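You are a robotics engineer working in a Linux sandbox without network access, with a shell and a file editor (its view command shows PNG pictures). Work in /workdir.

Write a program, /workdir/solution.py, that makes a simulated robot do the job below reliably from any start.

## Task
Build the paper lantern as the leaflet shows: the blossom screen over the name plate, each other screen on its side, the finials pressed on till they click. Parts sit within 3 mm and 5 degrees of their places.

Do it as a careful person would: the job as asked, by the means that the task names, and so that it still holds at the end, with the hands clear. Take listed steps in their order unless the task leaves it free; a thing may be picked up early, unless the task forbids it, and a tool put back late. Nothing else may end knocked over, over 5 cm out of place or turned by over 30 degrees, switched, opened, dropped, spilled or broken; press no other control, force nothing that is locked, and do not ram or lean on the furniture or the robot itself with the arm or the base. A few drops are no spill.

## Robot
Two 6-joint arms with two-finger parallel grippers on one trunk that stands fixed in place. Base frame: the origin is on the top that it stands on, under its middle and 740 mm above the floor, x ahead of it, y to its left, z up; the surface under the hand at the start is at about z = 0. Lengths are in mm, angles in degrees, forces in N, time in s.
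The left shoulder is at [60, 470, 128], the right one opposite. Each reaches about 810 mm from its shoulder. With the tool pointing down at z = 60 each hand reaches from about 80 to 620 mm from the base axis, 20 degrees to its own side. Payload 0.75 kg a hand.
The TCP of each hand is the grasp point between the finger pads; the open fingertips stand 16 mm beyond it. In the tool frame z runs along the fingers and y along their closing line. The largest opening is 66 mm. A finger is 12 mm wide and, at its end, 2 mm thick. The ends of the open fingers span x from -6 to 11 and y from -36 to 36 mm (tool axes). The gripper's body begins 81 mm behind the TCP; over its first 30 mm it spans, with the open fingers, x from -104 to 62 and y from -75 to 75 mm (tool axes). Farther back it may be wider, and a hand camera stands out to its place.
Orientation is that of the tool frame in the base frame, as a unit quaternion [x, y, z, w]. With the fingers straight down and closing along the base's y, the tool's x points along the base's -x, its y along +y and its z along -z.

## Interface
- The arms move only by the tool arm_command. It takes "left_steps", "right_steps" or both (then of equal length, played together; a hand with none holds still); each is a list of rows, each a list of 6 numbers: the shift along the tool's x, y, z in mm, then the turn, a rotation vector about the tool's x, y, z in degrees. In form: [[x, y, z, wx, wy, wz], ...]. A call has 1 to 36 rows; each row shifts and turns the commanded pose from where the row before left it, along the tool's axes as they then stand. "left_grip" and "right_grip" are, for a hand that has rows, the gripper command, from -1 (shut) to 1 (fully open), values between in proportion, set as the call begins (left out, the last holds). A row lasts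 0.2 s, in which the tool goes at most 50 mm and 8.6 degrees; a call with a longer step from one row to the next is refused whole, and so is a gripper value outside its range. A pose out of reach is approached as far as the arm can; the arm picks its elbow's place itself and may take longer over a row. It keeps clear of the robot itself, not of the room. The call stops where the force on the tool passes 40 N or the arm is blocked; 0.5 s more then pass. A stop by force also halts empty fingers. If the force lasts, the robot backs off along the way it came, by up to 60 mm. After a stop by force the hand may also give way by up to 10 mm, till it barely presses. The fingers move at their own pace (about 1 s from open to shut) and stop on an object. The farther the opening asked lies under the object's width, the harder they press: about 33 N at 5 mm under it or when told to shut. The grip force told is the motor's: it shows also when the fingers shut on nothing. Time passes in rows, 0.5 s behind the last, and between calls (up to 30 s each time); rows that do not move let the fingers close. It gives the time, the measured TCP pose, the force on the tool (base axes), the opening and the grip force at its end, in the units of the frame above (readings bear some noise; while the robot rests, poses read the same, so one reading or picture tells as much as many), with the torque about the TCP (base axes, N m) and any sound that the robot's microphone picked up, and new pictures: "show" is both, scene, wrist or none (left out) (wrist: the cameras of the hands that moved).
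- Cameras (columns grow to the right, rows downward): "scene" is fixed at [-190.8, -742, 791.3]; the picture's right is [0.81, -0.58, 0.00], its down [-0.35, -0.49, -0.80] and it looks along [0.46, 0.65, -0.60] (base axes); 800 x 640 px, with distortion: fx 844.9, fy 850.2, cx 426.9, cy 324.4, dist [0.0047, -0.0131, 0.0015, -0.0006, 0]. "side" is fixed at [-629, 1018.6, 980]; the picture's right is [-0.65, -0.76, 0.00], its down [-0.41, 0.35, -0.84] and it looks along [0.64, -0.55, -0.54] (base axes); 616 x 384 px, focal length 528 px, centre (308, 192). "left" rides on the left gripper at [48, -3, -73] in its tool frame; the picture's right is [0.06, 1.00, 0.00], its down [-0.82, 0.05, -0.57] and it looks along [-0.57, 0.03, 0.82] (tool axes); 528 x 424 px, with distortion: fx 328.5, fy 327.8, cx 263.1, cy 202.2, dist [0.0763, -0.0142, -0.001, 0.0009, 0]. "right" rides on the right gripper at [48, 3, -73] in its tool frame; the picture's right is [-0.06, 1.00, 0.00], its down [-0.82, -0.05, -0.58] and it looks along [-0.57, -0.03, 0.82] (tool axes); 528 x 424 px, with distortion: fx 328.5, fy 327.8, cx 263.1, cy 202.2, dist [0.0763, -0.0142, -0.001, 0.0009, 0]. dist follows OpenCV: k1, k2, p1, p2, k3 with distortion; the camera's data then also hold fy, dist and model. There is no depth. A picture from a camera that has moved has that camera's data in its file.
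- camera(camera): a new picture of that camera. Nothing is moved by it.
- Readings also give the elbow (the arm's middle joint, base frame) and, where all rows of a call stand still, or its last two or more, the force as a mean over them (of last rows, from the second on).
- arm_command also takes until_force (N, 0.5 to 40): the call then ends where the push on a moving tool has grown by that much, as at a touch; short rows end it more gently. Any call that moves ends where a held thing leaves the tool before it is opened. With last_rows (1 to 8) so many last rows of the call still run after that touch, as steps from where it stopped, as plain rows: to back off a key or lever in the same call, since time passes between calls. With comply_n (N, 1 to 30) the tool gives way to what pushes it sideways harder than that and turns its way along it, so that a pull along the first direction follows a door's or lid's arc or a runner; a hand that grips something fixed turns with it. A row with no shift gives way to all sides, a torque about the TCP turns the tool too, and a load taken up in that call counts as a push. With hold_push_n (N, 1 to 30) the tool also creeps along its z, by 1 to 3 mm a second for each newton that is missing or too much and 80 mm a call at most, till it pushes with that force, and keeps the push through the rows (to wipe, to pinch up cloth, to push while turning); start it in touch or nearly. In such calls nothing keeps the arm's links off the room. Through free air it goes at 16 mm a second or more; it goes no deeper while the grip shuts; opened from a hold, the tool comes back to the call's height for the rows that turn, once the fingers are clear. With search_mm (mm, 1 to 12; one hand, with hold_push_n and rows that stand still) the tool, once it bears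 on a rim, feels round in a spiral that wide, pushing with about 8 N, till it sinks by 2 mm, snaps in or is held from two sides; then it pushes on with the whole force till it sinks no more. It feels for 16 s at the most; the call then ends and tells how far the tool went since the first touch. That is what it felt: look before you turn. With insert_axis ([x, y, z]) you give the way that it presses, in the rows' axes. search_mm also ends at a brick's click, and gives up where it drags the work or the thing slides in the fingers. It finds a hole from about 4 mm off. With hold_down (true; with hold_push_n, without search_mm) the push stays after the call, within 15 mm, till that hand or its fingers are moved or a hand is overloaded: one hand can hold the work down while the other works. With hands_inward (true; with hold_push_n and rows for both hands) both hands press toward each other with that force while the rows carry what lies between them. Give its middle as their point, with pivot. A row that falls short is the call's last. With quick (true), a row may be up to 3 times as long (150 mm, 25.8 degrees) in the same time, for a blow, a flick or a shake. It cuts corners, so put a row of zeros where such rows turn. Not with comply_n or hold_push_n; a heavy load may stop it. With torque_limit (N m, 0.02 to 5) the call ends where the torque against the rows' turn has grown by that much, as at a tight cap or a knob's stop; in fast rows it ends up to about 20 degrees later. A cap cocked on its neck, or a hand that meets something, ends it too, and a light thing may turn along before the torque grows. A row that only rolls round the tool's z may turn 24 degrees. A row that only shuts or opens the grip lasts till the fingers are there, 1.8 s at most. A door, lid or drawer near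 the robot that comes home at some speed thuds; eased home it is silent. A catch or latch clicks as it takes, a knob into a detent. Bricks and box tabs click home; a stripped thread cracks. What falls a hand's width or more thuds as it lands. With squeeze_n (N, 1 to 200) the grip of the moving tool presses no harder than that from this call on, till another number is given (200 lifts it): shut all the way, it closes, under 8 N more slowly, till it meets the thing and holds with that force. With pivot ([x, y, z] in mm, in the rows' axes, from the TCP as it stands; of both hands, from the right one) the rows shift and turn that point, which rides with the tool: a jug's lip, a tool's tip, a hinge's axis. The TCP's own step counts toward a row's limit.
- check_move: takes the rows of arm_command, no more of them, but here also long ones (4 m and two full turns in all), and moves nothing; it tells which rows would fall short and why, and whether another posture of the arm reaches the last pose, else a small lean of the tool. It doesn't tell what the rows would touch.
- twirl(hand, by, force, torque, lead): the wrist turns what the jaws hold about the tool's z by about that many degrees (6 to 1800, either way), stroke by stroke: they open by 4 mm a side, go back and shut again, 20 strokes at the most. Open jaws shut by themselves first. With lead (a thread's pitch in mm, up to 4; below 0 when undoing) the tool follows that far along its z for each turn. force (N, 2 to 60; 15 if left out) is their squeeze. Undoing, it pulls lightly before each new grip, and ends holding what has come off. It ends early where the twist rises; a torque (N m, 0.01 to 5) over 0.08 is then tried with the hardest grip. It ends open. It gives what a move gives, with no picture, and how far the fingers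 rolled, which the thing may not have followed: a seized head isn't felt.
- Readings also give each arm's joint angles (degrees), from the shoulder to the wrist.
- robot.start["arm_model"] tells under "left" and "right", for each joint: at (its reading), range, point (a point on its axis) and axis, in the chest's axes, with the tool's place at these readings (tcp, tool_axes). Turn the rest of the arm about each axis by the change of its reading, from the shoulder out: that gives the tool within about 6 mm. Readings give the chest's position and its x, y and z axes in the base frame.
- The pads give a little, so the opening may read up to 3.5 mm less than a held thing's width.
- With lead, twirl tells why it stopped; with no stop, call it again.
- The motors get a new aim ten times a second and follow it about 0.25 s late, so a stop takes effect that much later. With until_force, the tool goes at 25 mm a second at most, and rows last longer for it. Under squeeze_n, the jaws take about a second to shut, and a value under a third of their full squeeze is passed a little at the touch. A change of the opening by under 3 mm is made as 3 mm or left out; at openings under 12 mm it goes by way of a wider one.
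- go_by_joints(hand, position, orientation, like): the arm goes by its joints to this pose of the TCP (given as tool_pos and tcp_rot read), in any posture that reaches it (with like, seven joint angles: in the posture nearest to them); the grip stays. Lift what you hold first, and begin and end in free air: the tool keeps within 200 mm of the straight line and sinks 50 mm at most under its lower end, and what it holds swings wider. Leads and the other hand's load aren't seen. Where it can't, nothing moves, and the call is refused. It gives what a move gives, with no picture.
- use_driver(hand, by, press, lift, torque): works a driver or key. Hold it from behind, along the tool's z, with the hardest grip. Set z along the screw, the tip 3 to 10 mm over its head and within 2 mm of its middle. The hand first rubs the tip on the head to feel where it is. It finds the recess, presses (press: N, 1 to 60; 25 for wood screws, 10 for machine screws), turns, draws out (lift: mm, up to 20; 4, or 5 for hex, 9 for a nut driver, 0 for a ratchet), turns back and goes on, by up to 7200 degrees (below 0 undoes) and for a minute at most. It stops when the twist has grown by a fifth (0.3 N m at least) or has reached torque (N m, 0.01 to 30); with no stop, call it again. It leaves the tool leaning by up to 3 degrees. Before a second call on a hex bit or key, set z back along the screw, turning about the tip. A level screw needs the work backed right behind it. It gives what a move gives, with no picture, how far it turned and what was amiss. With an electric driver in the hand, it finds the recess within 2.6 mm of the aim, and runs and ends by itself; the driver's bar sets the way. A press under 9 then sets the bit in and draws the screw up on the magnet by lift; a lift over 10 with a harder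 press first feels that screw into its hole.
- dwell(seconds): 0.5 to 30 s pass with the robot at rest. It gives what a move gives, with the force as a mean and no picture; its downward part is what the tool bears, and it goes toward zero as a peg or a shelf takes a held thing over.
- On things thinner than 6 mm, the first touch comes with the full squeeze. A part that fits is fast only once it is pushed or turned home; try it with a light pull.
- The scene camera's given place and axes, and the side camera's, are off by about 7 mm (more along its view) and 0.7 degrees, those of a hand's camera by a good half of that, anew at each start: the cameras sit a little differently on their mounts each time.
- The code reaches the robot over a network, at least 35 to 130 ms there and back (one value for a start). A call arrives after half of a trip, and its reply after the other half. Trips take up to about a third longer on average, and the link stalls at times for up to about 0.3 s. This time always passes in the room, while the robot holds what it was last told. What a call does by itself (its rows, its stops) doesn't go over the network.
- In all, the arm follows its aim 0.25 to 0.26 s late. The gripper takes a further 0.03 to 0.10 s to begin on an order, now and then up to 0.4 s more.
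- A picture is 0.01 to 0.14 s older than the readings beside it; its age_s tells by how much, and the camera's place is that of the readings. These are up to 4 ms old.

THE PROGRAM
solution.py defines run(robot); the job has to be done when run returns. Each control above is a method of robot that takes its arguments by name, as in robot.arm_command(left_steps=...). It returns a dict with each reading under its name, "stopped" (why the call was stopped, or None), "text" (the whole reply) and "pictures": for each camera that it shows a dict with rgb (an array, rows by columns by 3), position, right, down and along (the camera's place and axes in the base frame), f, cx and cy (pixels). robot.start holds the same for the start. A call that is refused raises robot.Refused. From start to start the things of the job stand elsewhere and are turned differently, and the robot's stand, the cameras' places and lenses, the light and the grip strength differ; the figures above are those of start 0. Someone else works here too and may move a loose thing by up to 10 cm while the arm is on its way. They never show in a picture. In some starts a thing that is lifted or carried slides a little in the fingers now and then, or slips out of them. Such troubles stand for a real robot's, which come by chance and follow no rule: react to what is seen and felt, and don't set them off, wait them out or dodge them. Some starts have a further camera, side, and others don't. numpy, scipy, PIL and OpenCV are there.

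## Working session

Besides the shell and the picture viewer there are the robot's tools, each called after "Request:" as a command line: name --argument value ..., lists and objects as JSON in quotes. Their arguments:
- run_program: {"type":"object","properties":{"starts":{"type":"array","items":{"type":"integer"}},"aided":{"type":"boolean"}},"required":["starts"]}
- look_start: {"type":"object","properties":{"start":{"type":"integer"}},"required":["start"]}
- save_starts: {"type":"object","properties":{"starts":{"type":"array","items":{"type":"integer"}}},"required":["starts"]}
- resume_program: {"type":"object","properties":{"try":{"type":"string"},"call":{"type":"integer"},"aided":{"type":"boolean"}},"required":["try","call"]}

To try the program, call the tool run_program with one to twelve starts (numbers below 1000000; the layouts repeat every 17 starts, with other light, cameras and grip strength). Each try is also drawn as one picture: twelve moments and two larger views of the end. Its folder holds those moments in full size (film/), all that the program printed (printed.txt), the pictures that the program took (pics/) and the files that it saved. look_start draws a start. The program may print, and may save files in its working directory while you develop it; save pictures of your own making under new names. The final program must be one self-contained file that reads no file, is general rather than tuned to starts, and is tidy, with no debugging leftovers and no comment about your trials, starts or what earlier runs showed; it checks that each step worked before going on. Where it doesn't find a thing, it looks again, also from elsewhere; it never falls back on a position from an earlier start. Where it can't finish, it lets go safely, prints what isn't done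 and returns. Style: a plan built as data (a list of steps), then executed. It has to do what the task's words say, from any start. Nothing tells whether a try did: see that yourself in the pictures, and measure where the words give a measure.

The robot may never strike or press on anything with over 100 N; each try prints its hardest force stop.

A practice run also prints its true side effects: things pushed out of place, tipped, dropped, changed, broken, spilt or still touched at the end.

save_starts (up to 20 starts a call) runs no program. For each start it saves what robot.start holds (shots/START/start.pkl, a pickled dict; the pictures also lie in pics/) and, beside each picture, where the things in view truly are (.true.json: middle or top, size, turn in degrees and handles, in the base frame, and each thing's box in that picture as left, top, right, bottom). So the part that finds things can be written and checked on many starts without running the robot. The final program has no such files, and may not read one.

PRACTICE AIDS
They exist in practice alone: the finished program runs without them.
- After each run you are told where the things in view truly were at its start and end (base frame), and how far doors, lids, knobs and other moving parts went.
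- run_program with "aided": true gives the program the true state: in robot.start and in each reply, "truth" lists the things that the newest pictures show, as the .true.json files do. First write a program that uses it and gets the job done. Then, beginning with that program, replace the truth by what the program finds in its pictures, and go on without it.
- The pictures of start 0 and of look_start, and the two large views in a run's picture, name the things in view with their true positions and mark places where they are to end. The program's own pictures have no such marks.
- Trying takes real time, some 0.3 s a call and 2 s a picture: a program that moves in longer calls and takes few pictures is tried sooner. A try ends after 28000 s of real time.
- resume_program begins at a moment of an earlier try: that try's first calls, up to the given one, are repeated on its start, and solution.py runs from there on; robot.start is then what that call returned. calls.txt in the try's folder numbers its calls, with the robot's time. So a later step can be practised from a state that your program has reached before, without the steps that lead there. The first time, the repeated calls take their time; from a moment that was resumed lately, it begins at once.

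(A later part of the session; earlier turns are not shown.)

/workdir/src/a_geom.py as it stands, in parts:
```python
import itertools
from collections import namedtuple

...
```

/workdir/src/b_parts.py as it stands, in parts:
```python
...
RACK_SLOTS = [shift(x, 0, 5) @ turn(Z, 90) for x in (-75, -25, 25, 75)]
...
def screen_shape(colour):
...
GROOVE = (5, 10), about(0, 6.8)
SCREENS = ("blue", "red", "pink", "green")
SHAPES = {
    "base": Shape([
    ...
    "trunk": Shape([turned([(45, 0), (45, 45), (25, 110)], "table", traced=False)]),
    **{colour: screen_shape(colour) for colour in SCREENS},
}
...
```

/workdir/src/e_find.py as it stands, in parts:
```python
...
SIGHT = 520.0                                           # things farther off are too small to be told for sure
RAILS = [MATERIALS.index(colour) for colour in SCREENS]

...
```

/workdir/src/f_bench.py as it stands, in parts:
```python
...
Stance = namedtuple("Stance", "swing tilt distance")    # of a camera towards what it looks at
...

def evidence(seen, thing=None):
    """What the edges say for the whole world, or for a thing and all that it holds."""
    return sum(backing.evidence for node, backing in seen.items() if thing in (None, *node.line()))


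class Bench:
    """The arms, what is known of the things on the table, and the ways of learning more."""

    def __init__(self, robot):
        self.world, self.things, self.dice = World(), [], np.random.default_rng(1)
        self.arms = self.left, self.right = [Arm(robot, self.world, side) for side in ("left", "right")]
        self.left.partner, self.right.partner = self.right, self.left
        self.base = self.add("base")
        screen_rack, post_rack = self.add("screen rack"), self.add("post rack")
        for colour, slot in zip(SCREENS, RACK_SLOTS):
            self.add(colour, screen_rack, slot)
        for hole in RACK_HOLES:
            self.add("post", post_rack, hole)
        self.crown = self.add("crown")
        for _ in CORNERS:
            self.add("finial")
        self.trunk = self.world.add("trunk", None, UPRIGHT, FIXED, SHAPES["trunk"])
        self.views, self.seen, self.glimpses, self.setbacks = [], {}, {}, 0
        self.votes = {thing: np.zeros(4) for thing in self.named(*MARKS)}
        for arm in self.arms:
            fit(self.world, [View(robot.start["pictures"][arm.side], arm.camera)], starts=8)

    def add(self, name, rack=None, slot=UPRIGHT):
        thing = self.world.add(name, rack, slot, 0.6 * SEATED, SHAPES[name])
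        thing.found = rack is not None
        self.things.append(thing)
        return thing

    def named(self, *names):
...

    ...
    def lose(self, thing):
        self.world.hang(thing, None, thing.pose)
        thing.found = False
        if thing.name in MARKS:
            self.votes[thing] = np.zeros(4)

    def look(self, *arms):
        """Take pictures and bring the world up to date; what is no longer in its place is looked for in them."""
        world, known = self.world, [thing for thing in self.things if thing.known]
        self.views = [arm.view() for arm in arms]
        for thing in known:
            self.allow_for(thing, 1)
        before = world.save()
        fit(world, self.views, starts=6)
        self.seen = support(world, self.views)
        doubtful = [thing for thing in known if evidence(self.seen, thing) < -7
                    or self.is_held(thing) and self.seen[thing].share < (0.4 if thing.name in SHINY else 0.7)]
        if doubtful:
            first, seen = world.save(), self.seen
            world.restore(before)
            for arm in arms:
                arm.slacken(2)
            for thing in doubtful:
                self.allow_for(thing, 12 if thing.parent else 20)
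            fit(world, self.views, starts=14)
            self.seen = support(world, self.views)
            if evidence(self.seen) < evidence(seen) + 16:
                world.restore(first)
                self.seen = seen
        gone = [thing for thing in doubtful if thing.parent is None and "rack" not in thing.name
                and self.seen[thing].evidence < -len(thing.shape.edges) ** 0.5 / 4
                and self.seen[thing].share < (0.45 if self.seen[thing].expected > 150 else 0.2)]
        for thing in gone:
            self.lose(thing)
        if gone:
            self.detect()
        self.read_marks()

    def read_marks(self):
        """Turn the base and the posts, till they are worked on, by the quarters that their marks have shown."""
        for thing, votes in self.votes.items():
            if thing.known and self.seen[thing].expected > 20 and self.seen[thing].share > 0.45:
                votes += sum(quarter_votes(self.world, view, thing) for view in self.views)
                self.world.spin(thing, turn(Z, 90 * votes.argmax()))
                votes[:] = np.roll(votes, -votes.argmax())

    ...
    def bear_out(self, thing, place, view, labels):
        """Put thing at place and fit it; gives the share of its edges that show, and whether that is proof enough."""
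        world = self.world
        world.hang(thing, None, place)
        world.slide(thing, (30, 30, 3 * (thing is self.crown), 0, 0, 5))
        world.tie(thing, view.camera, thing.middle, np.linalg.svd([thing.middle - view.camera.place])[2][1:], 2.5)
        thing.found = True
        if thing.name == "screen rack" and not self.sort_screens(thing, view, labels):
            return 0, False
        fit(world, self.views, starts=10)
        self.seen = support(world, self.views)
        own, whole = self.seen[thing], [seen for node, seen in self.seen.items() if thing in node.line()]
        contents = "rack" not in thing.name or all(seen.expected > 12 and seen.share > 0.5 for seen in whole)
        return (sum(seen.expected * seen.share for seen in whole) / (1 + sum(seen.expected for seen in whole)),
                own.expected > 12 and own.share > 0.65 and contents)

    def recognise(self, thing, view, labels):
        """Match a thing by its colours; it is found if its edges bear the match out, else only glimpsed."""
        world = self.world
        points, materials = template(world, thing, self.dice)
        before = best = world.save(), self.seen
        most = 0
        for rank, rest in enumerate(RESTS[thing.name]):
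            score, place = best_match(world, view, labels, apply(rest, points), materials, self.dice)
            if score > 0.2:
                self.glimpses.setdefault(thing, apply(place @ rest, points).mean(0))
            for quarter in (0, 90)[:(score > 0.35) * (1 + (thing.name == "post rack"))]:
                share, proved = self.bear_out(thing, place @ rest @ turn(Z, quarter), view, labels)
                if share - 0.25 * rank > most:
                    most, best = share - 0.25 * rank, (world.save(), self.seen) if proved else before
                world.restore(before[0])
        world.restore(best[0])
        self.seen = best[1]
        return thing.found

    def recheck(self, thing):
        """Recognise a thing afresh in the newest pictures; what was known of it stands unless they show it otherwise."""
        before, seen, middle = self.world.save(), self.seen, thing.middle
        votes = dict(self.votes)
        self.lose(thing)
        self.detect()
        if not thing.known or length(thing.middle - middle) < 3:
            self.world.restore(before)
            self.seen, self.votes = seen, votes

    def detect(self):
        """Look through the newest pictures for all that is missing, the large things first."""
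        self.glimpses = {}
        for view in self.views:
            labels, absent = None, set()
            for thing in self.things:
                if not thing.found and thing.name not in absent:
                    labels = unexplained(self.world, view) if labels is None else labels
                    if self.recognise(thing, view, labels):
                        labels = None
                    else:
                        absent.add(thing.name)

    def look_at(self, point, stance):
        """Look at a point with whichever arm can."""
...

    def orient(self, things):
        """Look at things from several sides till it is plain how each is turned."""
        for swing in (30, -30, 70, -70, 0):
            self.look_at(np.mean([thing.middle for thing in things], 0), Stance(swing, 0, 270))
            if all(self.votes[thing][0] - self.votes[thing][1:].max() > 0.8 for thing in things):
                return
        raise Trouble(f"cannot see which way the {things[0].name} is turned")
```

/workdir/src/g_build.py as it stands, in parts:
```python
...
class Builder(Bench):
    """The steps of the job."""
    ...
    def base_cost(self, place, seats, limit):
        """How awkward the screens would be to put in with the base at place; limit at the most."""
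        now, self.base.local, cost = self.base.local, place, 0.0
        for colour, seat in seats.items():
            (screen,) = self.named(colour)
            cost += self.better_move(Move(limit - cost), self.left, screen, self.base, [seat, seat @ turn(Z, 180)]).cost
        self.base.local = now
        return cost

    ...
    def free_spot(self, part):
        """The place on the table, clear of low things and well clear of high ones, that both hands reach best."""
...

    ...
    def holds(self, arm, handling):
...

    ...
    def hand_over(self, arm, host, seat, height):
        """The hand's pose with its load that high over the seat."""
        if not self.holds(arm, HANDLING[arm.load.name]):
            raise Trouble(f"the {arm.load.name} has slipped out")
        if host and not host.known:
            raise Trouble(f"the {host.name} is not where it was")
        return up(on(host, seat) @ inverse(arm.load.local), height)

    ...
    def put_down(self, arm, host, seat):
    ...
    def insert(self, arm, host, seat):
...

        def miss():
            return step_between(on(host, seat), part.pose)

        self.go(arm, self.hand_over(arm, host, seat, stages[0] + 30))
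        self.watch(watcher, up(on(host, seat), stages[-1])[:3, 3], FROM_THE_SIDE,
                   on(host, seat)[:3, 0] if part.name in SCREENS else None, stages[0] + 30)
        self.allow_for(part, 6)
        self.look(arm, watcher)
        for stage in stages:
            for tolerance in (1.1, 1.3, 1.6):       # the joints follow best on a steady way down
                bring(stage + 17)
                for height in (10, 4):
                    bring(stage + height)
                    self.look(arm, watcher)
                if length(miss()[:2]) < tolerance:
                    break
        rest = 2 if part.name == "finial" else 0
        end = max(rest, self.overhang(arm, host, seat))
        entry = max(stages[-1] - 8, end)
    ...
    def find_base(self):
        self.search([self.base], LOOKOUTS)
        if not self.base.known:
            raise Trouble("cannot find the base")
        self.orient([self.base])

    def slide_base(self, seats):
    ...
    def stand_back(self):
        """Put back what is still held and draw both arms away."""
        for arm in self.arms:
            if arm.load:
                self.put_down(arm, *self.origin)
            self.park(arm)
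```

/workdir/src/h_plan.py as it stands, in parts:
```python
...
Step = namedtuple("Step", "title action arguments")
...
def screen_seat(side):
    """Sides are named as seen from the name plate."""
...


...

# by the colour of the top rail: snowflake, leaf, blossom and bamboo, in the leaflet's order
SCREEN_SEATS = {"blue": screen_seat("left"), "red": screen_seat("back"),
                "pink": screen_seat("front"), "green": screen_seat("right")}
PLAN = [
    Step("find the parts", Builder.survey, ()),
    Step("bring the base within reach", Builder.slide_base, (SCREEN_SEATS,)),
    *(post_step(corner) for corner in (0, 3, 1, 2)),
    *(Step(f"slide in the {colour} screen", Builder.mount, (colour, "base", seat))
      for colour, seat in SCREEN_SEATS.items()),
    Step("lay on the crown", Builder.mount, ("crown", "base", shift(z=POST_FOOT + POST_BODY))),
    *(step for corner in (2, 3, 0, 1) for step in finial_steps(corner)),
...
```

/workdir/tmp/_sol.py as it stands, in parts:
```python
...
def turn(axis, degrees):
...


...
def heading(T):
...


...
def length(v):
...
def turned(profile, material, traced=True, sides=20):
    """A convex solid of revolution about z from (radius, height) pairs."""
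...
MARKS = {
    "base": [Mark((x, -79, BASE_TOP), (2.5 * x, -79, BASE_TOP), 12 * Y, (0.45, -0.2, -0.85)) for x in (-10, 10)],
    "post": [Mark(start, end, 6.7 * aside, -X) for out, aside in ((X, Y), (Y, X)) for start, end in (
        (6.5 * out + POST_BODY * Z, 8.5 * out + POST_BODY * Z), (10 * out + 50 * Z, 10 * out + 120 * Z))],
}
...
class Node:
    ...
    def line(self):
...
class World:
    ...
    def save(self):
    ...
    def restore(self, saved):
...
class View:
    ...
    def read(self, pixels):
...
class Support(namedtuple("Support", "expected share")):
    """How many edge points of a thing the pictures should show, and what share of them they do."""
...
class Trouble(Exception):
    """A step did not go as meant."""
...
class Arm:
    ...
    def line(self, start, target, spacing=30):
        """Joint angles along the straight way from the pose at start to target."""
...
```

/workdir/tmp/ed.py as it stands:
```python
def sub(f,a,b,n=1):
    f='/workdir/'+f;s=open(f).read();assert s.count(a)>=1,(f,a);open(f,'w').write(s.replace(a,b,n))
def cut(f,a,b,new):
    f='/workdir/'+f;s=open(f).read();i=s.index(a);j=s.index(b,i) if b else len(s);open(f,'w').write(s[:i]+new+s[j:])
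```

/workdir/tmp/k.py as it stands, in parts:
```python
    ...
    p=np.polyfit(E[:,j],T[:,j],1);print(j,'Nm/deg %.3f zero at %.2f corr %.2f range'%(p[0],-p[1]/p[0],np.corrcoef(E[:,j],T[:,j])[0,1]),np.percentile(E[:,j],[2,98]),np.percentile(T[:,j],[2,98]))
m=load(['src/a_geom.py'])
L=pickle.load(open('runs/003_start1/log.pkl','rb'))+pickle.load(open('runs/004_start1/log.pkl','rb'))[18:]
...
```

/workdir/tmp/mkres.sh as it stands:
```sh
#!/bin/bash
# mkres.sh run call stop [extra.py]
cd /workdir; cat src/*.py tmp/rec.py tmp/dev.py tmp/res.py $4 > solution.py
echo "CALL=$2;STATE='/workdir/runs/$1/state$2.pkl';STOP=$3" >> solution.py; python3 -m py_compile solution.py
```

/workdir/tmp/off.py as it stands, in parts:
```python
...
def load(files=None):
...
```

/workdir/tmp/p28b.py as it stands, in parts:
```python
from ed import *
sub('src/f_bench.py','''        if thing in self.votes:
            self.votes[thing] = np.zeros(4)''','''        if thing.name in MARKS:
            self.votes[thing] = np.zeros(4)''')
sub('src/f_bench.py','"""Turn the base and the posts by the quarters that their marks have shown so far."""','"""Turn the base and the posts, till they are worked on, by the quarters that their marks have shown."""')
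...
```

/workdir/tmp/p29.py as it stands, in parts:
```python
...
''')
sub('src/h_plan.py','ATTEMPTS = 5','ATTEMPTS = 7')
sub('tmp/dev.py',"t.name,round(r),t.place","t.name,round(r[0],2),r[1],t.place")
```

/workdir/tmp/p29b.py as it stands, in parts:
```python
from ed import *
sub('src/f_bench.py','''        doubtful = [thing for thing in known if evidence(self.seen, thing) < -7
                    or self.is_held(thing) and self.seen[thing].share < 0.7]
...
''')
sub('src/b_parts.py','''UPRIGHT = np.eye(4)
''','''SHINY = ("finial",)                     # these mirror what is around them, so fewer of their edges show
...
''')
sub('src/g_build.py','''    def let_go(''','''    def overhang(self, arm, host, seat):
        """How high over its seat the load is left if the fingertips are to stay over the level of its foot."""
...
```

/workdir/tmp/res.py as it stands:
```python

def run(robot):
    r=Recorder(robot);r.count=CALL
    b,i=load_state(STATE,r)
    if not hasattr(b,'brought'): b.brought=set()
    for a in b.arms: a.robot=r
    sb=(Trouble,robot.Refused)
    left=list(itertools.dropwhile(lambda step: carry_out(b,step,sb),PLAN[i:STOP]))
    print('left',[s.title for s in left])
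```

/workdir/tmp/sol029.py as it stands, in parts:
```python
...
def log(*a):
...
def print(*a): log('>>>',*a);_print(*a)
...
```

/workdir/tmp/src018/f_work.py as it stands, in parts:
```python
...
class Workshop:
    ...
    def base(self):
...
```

```bash
cd /workdir/tmp && cat > p40.py <<'EOF'
from ed import *
f='src/f_bench.py'
cut(f,'def evidence(seen, thing=None):','class Bench:','''def backing(seen, thing=None):
    """The Support for the whole world, or for a thing and all that it holds."""
    expected, shares = np.transpose([own for node, own in seen.items() if thing in (None, *node.line())])
    return Support(expected.sum(), expected @ shares / max(expected.sum(), 1))


def is_gone(seen, thing):
    """Whether enough of a thing should show, and too little of it does."""
    whole = backing(seen, thing)
    return (whole.evidence < -length(np.ptp(thing.shape.corners, axis=0)) / 6
            and whole.share < (0.45 if whole.expected > 150 else 0.2))


def open_turns(thing, place):
    """The turns of a match that are worth trying: the base keeps its heading, the post rack is nearly square."""
    if thing.name == "base":
        return [90 * round((heading(thing.pose) - heading(place)) / 90)]
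    return [0, 90] if thing.name == "post rack" else [0]


''')
sub(f,'''        if thing.name in MARKS:
            self.votes[thing] = np.zeros(4)
''','''        if thing in self.votes:
            self.votes[thing] = np.zeros(4)
''')
sub(f,"if evidence(self.seen, thing) < -7","if backing(self.seen, thing).evidence < -7")
sub(f,"if evidence(self.seen) < evidence(seen) + 16:","if backing(self.seen).evidence < backing(seen).evidence + 16:")
cut(f,'        gone = [thing for thing in doubtful','    def read_marks','''        gone = [thing for thing in doubtful
                if thing.parent is None and "rack" not in thing.name and is_gone(self.seen, thing)]
        for thing in gone:
            self.lose(thing)
        if gone:
            self.detect()
        if self.base in gone and not self.base.known:
            raise Trouble("the base is not where it was")
        self.read_marks()

''')
cut(f,'        own, whole = self.seen[thing], [seen','    def recognise','''        proof = [node for node in self.things if thing in node.line() and "rack" in thing.name]
        return backing(self.seen, thing).share, all(
            self.seen[node].expected > 12 and self.seen[node].share > (0.65 if node is thing else 0.5)
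            for node in (thing, *proof))

''')
sub(f,'''            for quarter in (0, 90)[:(score > 0.35) * (1 + (thing.name == "post rack"))]:
                share, proved = self.bear_out(thing, place @ rest @ turn(Z, quarter), view, labels)
''','''            for degrees in open_turns(thing, place) if score > 0.35 else []:
                share, proved = self.bear_out(thing, place @ rest @ turn(Z, degrees), view, labels)
''')
cut(f,'    def recheck(self, thing):','    def detect(self):','''    def recheck(self, thing):
        """Recognise a thing afresh in the newest pictures; what was known stands unless they show it otherwise."""
        before, seen, middle = self.world.save(), self.seen, thing.middle
        self.lose(thing)
        self.detect()
        if not thing.known or length(thing.middle - middle) < 3:
            self.world.restore(before)
            self.seen = seen

''')
cut(f,'    def orient(self, things):',None,'''    def is_oriented(self, thing):
        votes = self.votes.get(thing)
        return thing.known and (votes is None or votes[0] - votes[1:].max() > 0.8)

    def orient(self, things):
        """Look at things from several sides till it is plain how each is turned."""
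        for swing in (30, -30, 70, -70, 0):
            self.look_at(np.mean([thing.middle for thing in things], 0), Stance(swing, 0, 270))
            if all(map(self.is_oriented, things)):
                return
        raise Trouble(f"cannot see which way the {things[0].name} is turned")
''')
f='src/g_build.py'
sub(f,'''        if host and not host.known:
            raise Trouble(f"the {host.name} is not where it was")
''','')
sub(f,'''                    self.look(arm, watcher)
                if length(miss()[:2]) < tolerance:''','''                    self.look(arm, watcher)
                    if miss()[2] > stage + height + 8:
                        raise Trouble(f"something is in the way of the {part.name}")
                if length(miss()[:2]) < tolerance:''')
sub(f,'''        if not self.base.known:
            self.find_base()

    def stand_back''','''        if not self.is_oriented(self.base):
            self.find_base()

    def stand_back''')
EOF
python3 p40.py && cd .. && cat src/*.py | awk 'length>120{print FILENAME": "NR": "length": "$0}'; grep -n "evidence" src/*.py
```

```text
-: 512: 123:     score = (0.06 + 0.94 * suits) * (1 - np.exp(-(slope / grain / 1.5) ** 2)) / (1 + (1.5 * sideways / (slope + 0.1)) ** 4)
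-: 549: 121:         merits = np.log(0.1 + (scores * np.exp(-0.5 * (miss / tolerance) ** 2)).sum(3)).sum(2) - 2 * (broods ** 2).sum(2)
src/c_vision.py:329:    def evidence(self):
src/f_bench.py:30:    return (whole.evidence < -length(np.ptp(thing.shape.corners, axis=0)) / 6
src/f_bench.py:177:        doubtful = [thing for thing in known if backing(self.seen, thing).evidence < -7
src/f_bench.py:188:            if backing(self.seen).evidence < backing(seen).evidence + 16:
src/g_build.py:287:        return (part.known and self.seen[part].evidence > -0.15 * self.seen[part].expected - 5
```

```bash
cd /workdir/tmp && cat > p41.py <<'EOF'
from ed import *
f='src/c_vision.py'
sub(f,'''    score = (0.06 + 0.94 * suits) * (1 - np.exp(-(slope / grain / 1.5) ** 2)) / (1 + (1.5 * sideways / (slope + 0.1)) ** 4)
''','''    crisp = (1 - np.exp(-(slope / grain / 1.5) ** 2)) / (1 + (1.5 * sideways / (slope + 0.1)) ** 4)
    score = (0.06 + 0.94 * suits) * crisp
''')
sub(f,'''        merits = np.log(0.1 + (scores * np.exp(-0.5 * (miss / tolerance) ** 2)).sum(3)).sum(2) - 2 * (broods ** 2).sum(2)
''','''        near = (scores * np.exp(-0.5 * (miss / tolerance) ** 2)).sum(3)
        merits = np.log(0.1 + near).sum(2) - 2 * (broods ** 2).sum(2)
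''')
EOF
python3 p41.py; cd ..; tmp/mkres.sh 029_start42 625 None; ls runs/029_start42/calls.txt; sed -n 622,628p runs/029_start42/calls.txt | cut -c1-150
```

```text
runs/029_start42/calls.txt
622 1061.2 s arm_command
623 1066.4 s arm_command
624 1069.6 s arm_command
625 1069.8 s camera
626 1081.8 s arm_command
627 1081.9 s camera
628 1084.0 s arm_command
```

Request:
resume_program --try "029_start42" --call 625 --aided true

```text
start 42: the program ran to its end; ended at 1189 s after 68 calls; force stops 0; side effects: none; picture: runs/030_start42/film.png
truly, at the start (base frame, mm): lantern base middle [225.0, 116.0, 54.0], turned -99.0 degrees; grooved post middle [185.0, 342.0, 81.0], turned -90.0 degrees; grooved post middle [245.0, 342.0, 81.0], turned 0.0 degrees; grooved post middle [185.0, 287.0, 81.0], turned -90.0 degrees; grooved post middle [245.0, 287.0, 81.0], turned 180.0 degrees; pink blossom screen middle [250.0, -95.0, 59.0], turned -90.0 degrees; green bamboo screen middle [150.0, -95.0, 59.0], turned -90.0 degrees; red leaf screen middle [300.0, -95.0, 59.0], turned -90.0 degrees; blue snowflake screen middle [200.0, -95.0, 59.0], turned -90.0 degrees; crown frame middle [396.0, 330.0, 16.0], turned -87.0 degrees; finial middle [310.0, -245.0, 16.0], turned 174.0 degrees; finial middle [105.0, -168.0, 16.0], turned -170.0 degrees; finial middle [265.0, -191.0, 16.0], turned 169.0 degrees; finial middle [204.0, -215.0, 16.0], turned -175.0 degrees
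truly, at the end (base frame, mm): lantern base middle [225.0, 116.0, 54.0], turned -99.0 degrees; grooved post middle [174.0, 187.0, 93.0], turned -97.0 degrees; grooved post middle [153.0, 65.0, 93.0], turned -9.0 degrees; grooved post middle [296.0, 167.0, 93.0], turned 171.0 degrees; grooved post middle [276.0, 45.0, 93.0], turned 81.0 degrees; pink blossom screen middle [164.0, 126.0, 88.0], turned -100.0 degrees; green bamboo screen middle [215.0, 55.0, 88.0], turned 171.0 degrees; red leaf screen middle [286.0, 106.0, 88.0], turned -99.0 degrees; blue snowflake screen middle [235.0, 177.0, 88.0], turned -9.0 degrees; crown frame middle [225.0, 115.0, 150.0], turned 170.0 degrees; finial middle [174.0, 187.0, 172.0], turned 153.0 degrees; finial middle [296.0, 167.0, 172.0], turned 126.0 degrees; finial middle [276.0, 44.0, 172.0], turned 116.0 degrees; finial middle [153.0, 65.0, 172.0], turned 56.0 degrees
left []
```

```bash
cd /workdir/tmp && cat > p42.py <<'EOF'
from ed import *
f='src/a_geom.py'
sub(f,'import itertools\n','''"""Builds the paper lantern: four posts, four screens, the crown and four finials, in the leaflet's order.

The arms' readings are some millimetres and degrees off, so one tree of frames holds both the arms' joints and
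the things on the table, with their common uncertainty. Things are first found by their colours; from then on
every picture of a hand's camera corrects the tree, by fitting the edges of the parts' shapes to it. The left hand
builds; the right hand watches each insertion from the side and passes on the finials that lie on its side.
The job itself is the list PLAN at the end of this file.
"""
import itertools
''')
f='src/b_parts.py'
sub(f,'SCREENS = ("blue", "red", "pink", "green")\n','''SCREENS = {                             # each is told by the colour of its top rail
    "snowflake screen": "blue", "leaf screen": "red", "blossom screen": "pink", "bamboo screen": "green"}
''')
sub(f,'**{colour: screen_shape(colour) for colour in SCREENS},','**{name: screen_shape(colour) for name, colour in SCREENS.items()},')
sub('src/e_find.py','for colour in SCREENS]','for colour in SCREENS.values()]')
sub('src/f_bench.py','''        for colour, slot in zip(SCREENS, RACK_SLOTS):
            self.add(colour, screen_rack, slot)''','''        for name, slot in zip(SCREENS, RACK_SLOTS):
            self.add(name, screen_rack, slot)''')
f='src/g_build.py'
sub(f,'''        for colour, seat in seats.items():
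            (screen,) = self.named(colour)''','''        for name, seat in seats.items():
            (screen,) = self.named(name)''')
sub(f,'''        """Put back what is still held and draw both arms away."""
        for arm in self.arms:
            if arm.load:
                self.put_down(arm, *self.origin)
''','''        """Put back what is still held, or failing that set it on the table, and draw both arms away."""
        for arm in self.arms:
            if arm.load and self.setbacks < 3:
                self.put_down(arm, *self.origin)
            elif arm.load:
                self.put_down(arm, None, self.free_spot(arm.load) @ turn(Z, heading(arm.load.pose)))
''')
f='src/h_plan.py'
cut(f,'# by the colour of the top rail','PLAN = [','''SCREEN_SEATS = {"snowflake screen": screen_seat("left"), "leaf screen": screen_seat("back"),
                "blossom screen": screen_seat("front"), "bamboo screen": screen_seat("right")}
''')
sub(f,'''    *(Step(f"slide in the {colour} screen", Builder.mount, (colour, "base", seat))
      for colour, seat in SCREEN_SEATS.items()),
''','''    *(Step(f"slide in the {name}", Builder.mount, (name, "base", seat)) for name, seat in SCREEN_SEATS.items()),
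''')
EOF
python3 p42.py; cd ..; cat src/*.py > tmp/final.py; python3 - <<'EOF'
import ast,re,collections
s=open('/workdir/tmp/final.py').read();t=ast.parse(s)
names=collections.Counter(re.findall(r'[A-Za-z_]\w*',s))
for n in ast.walk(t):
    if isinstance(n,(ast.FunctionDef,ast.ClassDef)) and names[n.name]<2: print('unused def',n.name)
    if isinstance(n,ast.Name) and isinstance(n.ctx,ast.Store) and names[n.id]<2: print('unused name',n.id,n.lineno)
    if isinstance(n,ast.Attribute) and isinstance(n.ctx,ast.Store) and names[n.attr]<2: print('unused attr',n.attr)
    if isinstance(n,ast.FunctionDef):
        used={x.id for x in ast.walk(n) if isinstance(x,ast.Name) and isinstance(x.ctx,ast.Load)}
        for a in n.args.args:
            if a.arg not in used: print('unused arg',n.name,a.arg)
        for x in ast.walk(n):
            if isinstance(x,ast.Name) and isinstance(x.ctx,ast.Store) and x.id not in used and x.id!='_': print('unused local',n.name,x.id)
print(max(map(len,s.split('\n'))),len(s.split('\n')))
EOF
grep -n -E "'(blue|pink)'|\"(blue|pink)\"" tmp/t2[6-9].py tmp/ev.py | cut -c1-200; cat tmp/t29.py | head -30
```

```text
unused def run
unused arg body self
unused arg apart self
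unused arg holds self
120 1777
from off import *
import re
# believed against true height of what is held; prints per take
Z0={'post':92.8,'crown':150.3,'finial':172.3}
for d in sorted(sum((glob.glob('runs/'+a+'*') for a in sys.argv[1:]),[])):
    R=readrec(d,False);L=open(d+'/log.txt').read().split('\n');out=[];cur=None
    for j,l in enumerate(L):
        if l.startswith('MOVE'):
            w=l.split();cur=dict(name=w[2],side=w[3],n=w[1],e=[],z=[],s=[],table=float(re.findall(r'-?\d+\.\d*',l)[-1])<1);out.append(cur)
        if l.startswith('look') and j+1<len(L) and 'miss' in L[j+1]:
            n=int(l.split()[1]);v=[np.array(x.split(),float) for x in re.findall(r'\[([^\]]*)\]',L[j+1])]
            hp=next(R[i][2][cur['side']+'_tool_pos'] for i in range(n,0,-1) if R[i][0]=='arm_command')
            T=[t for t in R[n][2].get('truth',[]) if cur['name'] in t['name']]
            if not T: continue
            t=min(T,key=lambda t:np.linalg.norm(np.array(t['centre'])-hp))
            if np.linalg.norm(np.array(t['centre'])-hp)>90: continue
            z0=16 if cur['table'] else Z0.get(cur['name'],87.5)
            cur['e'].append(v[0][2]-(t['centre'][2]-z0));cur['z'].append(v[1])
    print(d)
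    for c in out:
        if c['e'] and (np.abs(c['e']).max()>3.5 or np.abs(np.array(c['z'])[:,[0,2,4]]).max()>3.5):
            print('  ',c['n'],c['name'],c['side'],'err',np.round(c['e']).astype(int)[:9],'x',np.round(c['z'])[:9,0].astype(int),'z',np.round(c['z'])[:9,2].astype(int),'pitch',np.round(c['z'])[:9,4].astype(int))
```

```bash
cd /workdir && cat src/*.py > solution.py && python3 -m py_compile solution.py && cp solution.py tmp/sol031.py && sed -i "s/if cur\['name'\] in t\['name'\]/if cur['name'] in t['name']/; s/cur=dict(name=w\[2\],side=w\[3\]/w=[x for x in w if x!='screen'];cur=dict(name=w[2],side=w[3]/" tmp/t29.py
```

```text
(no output)
```

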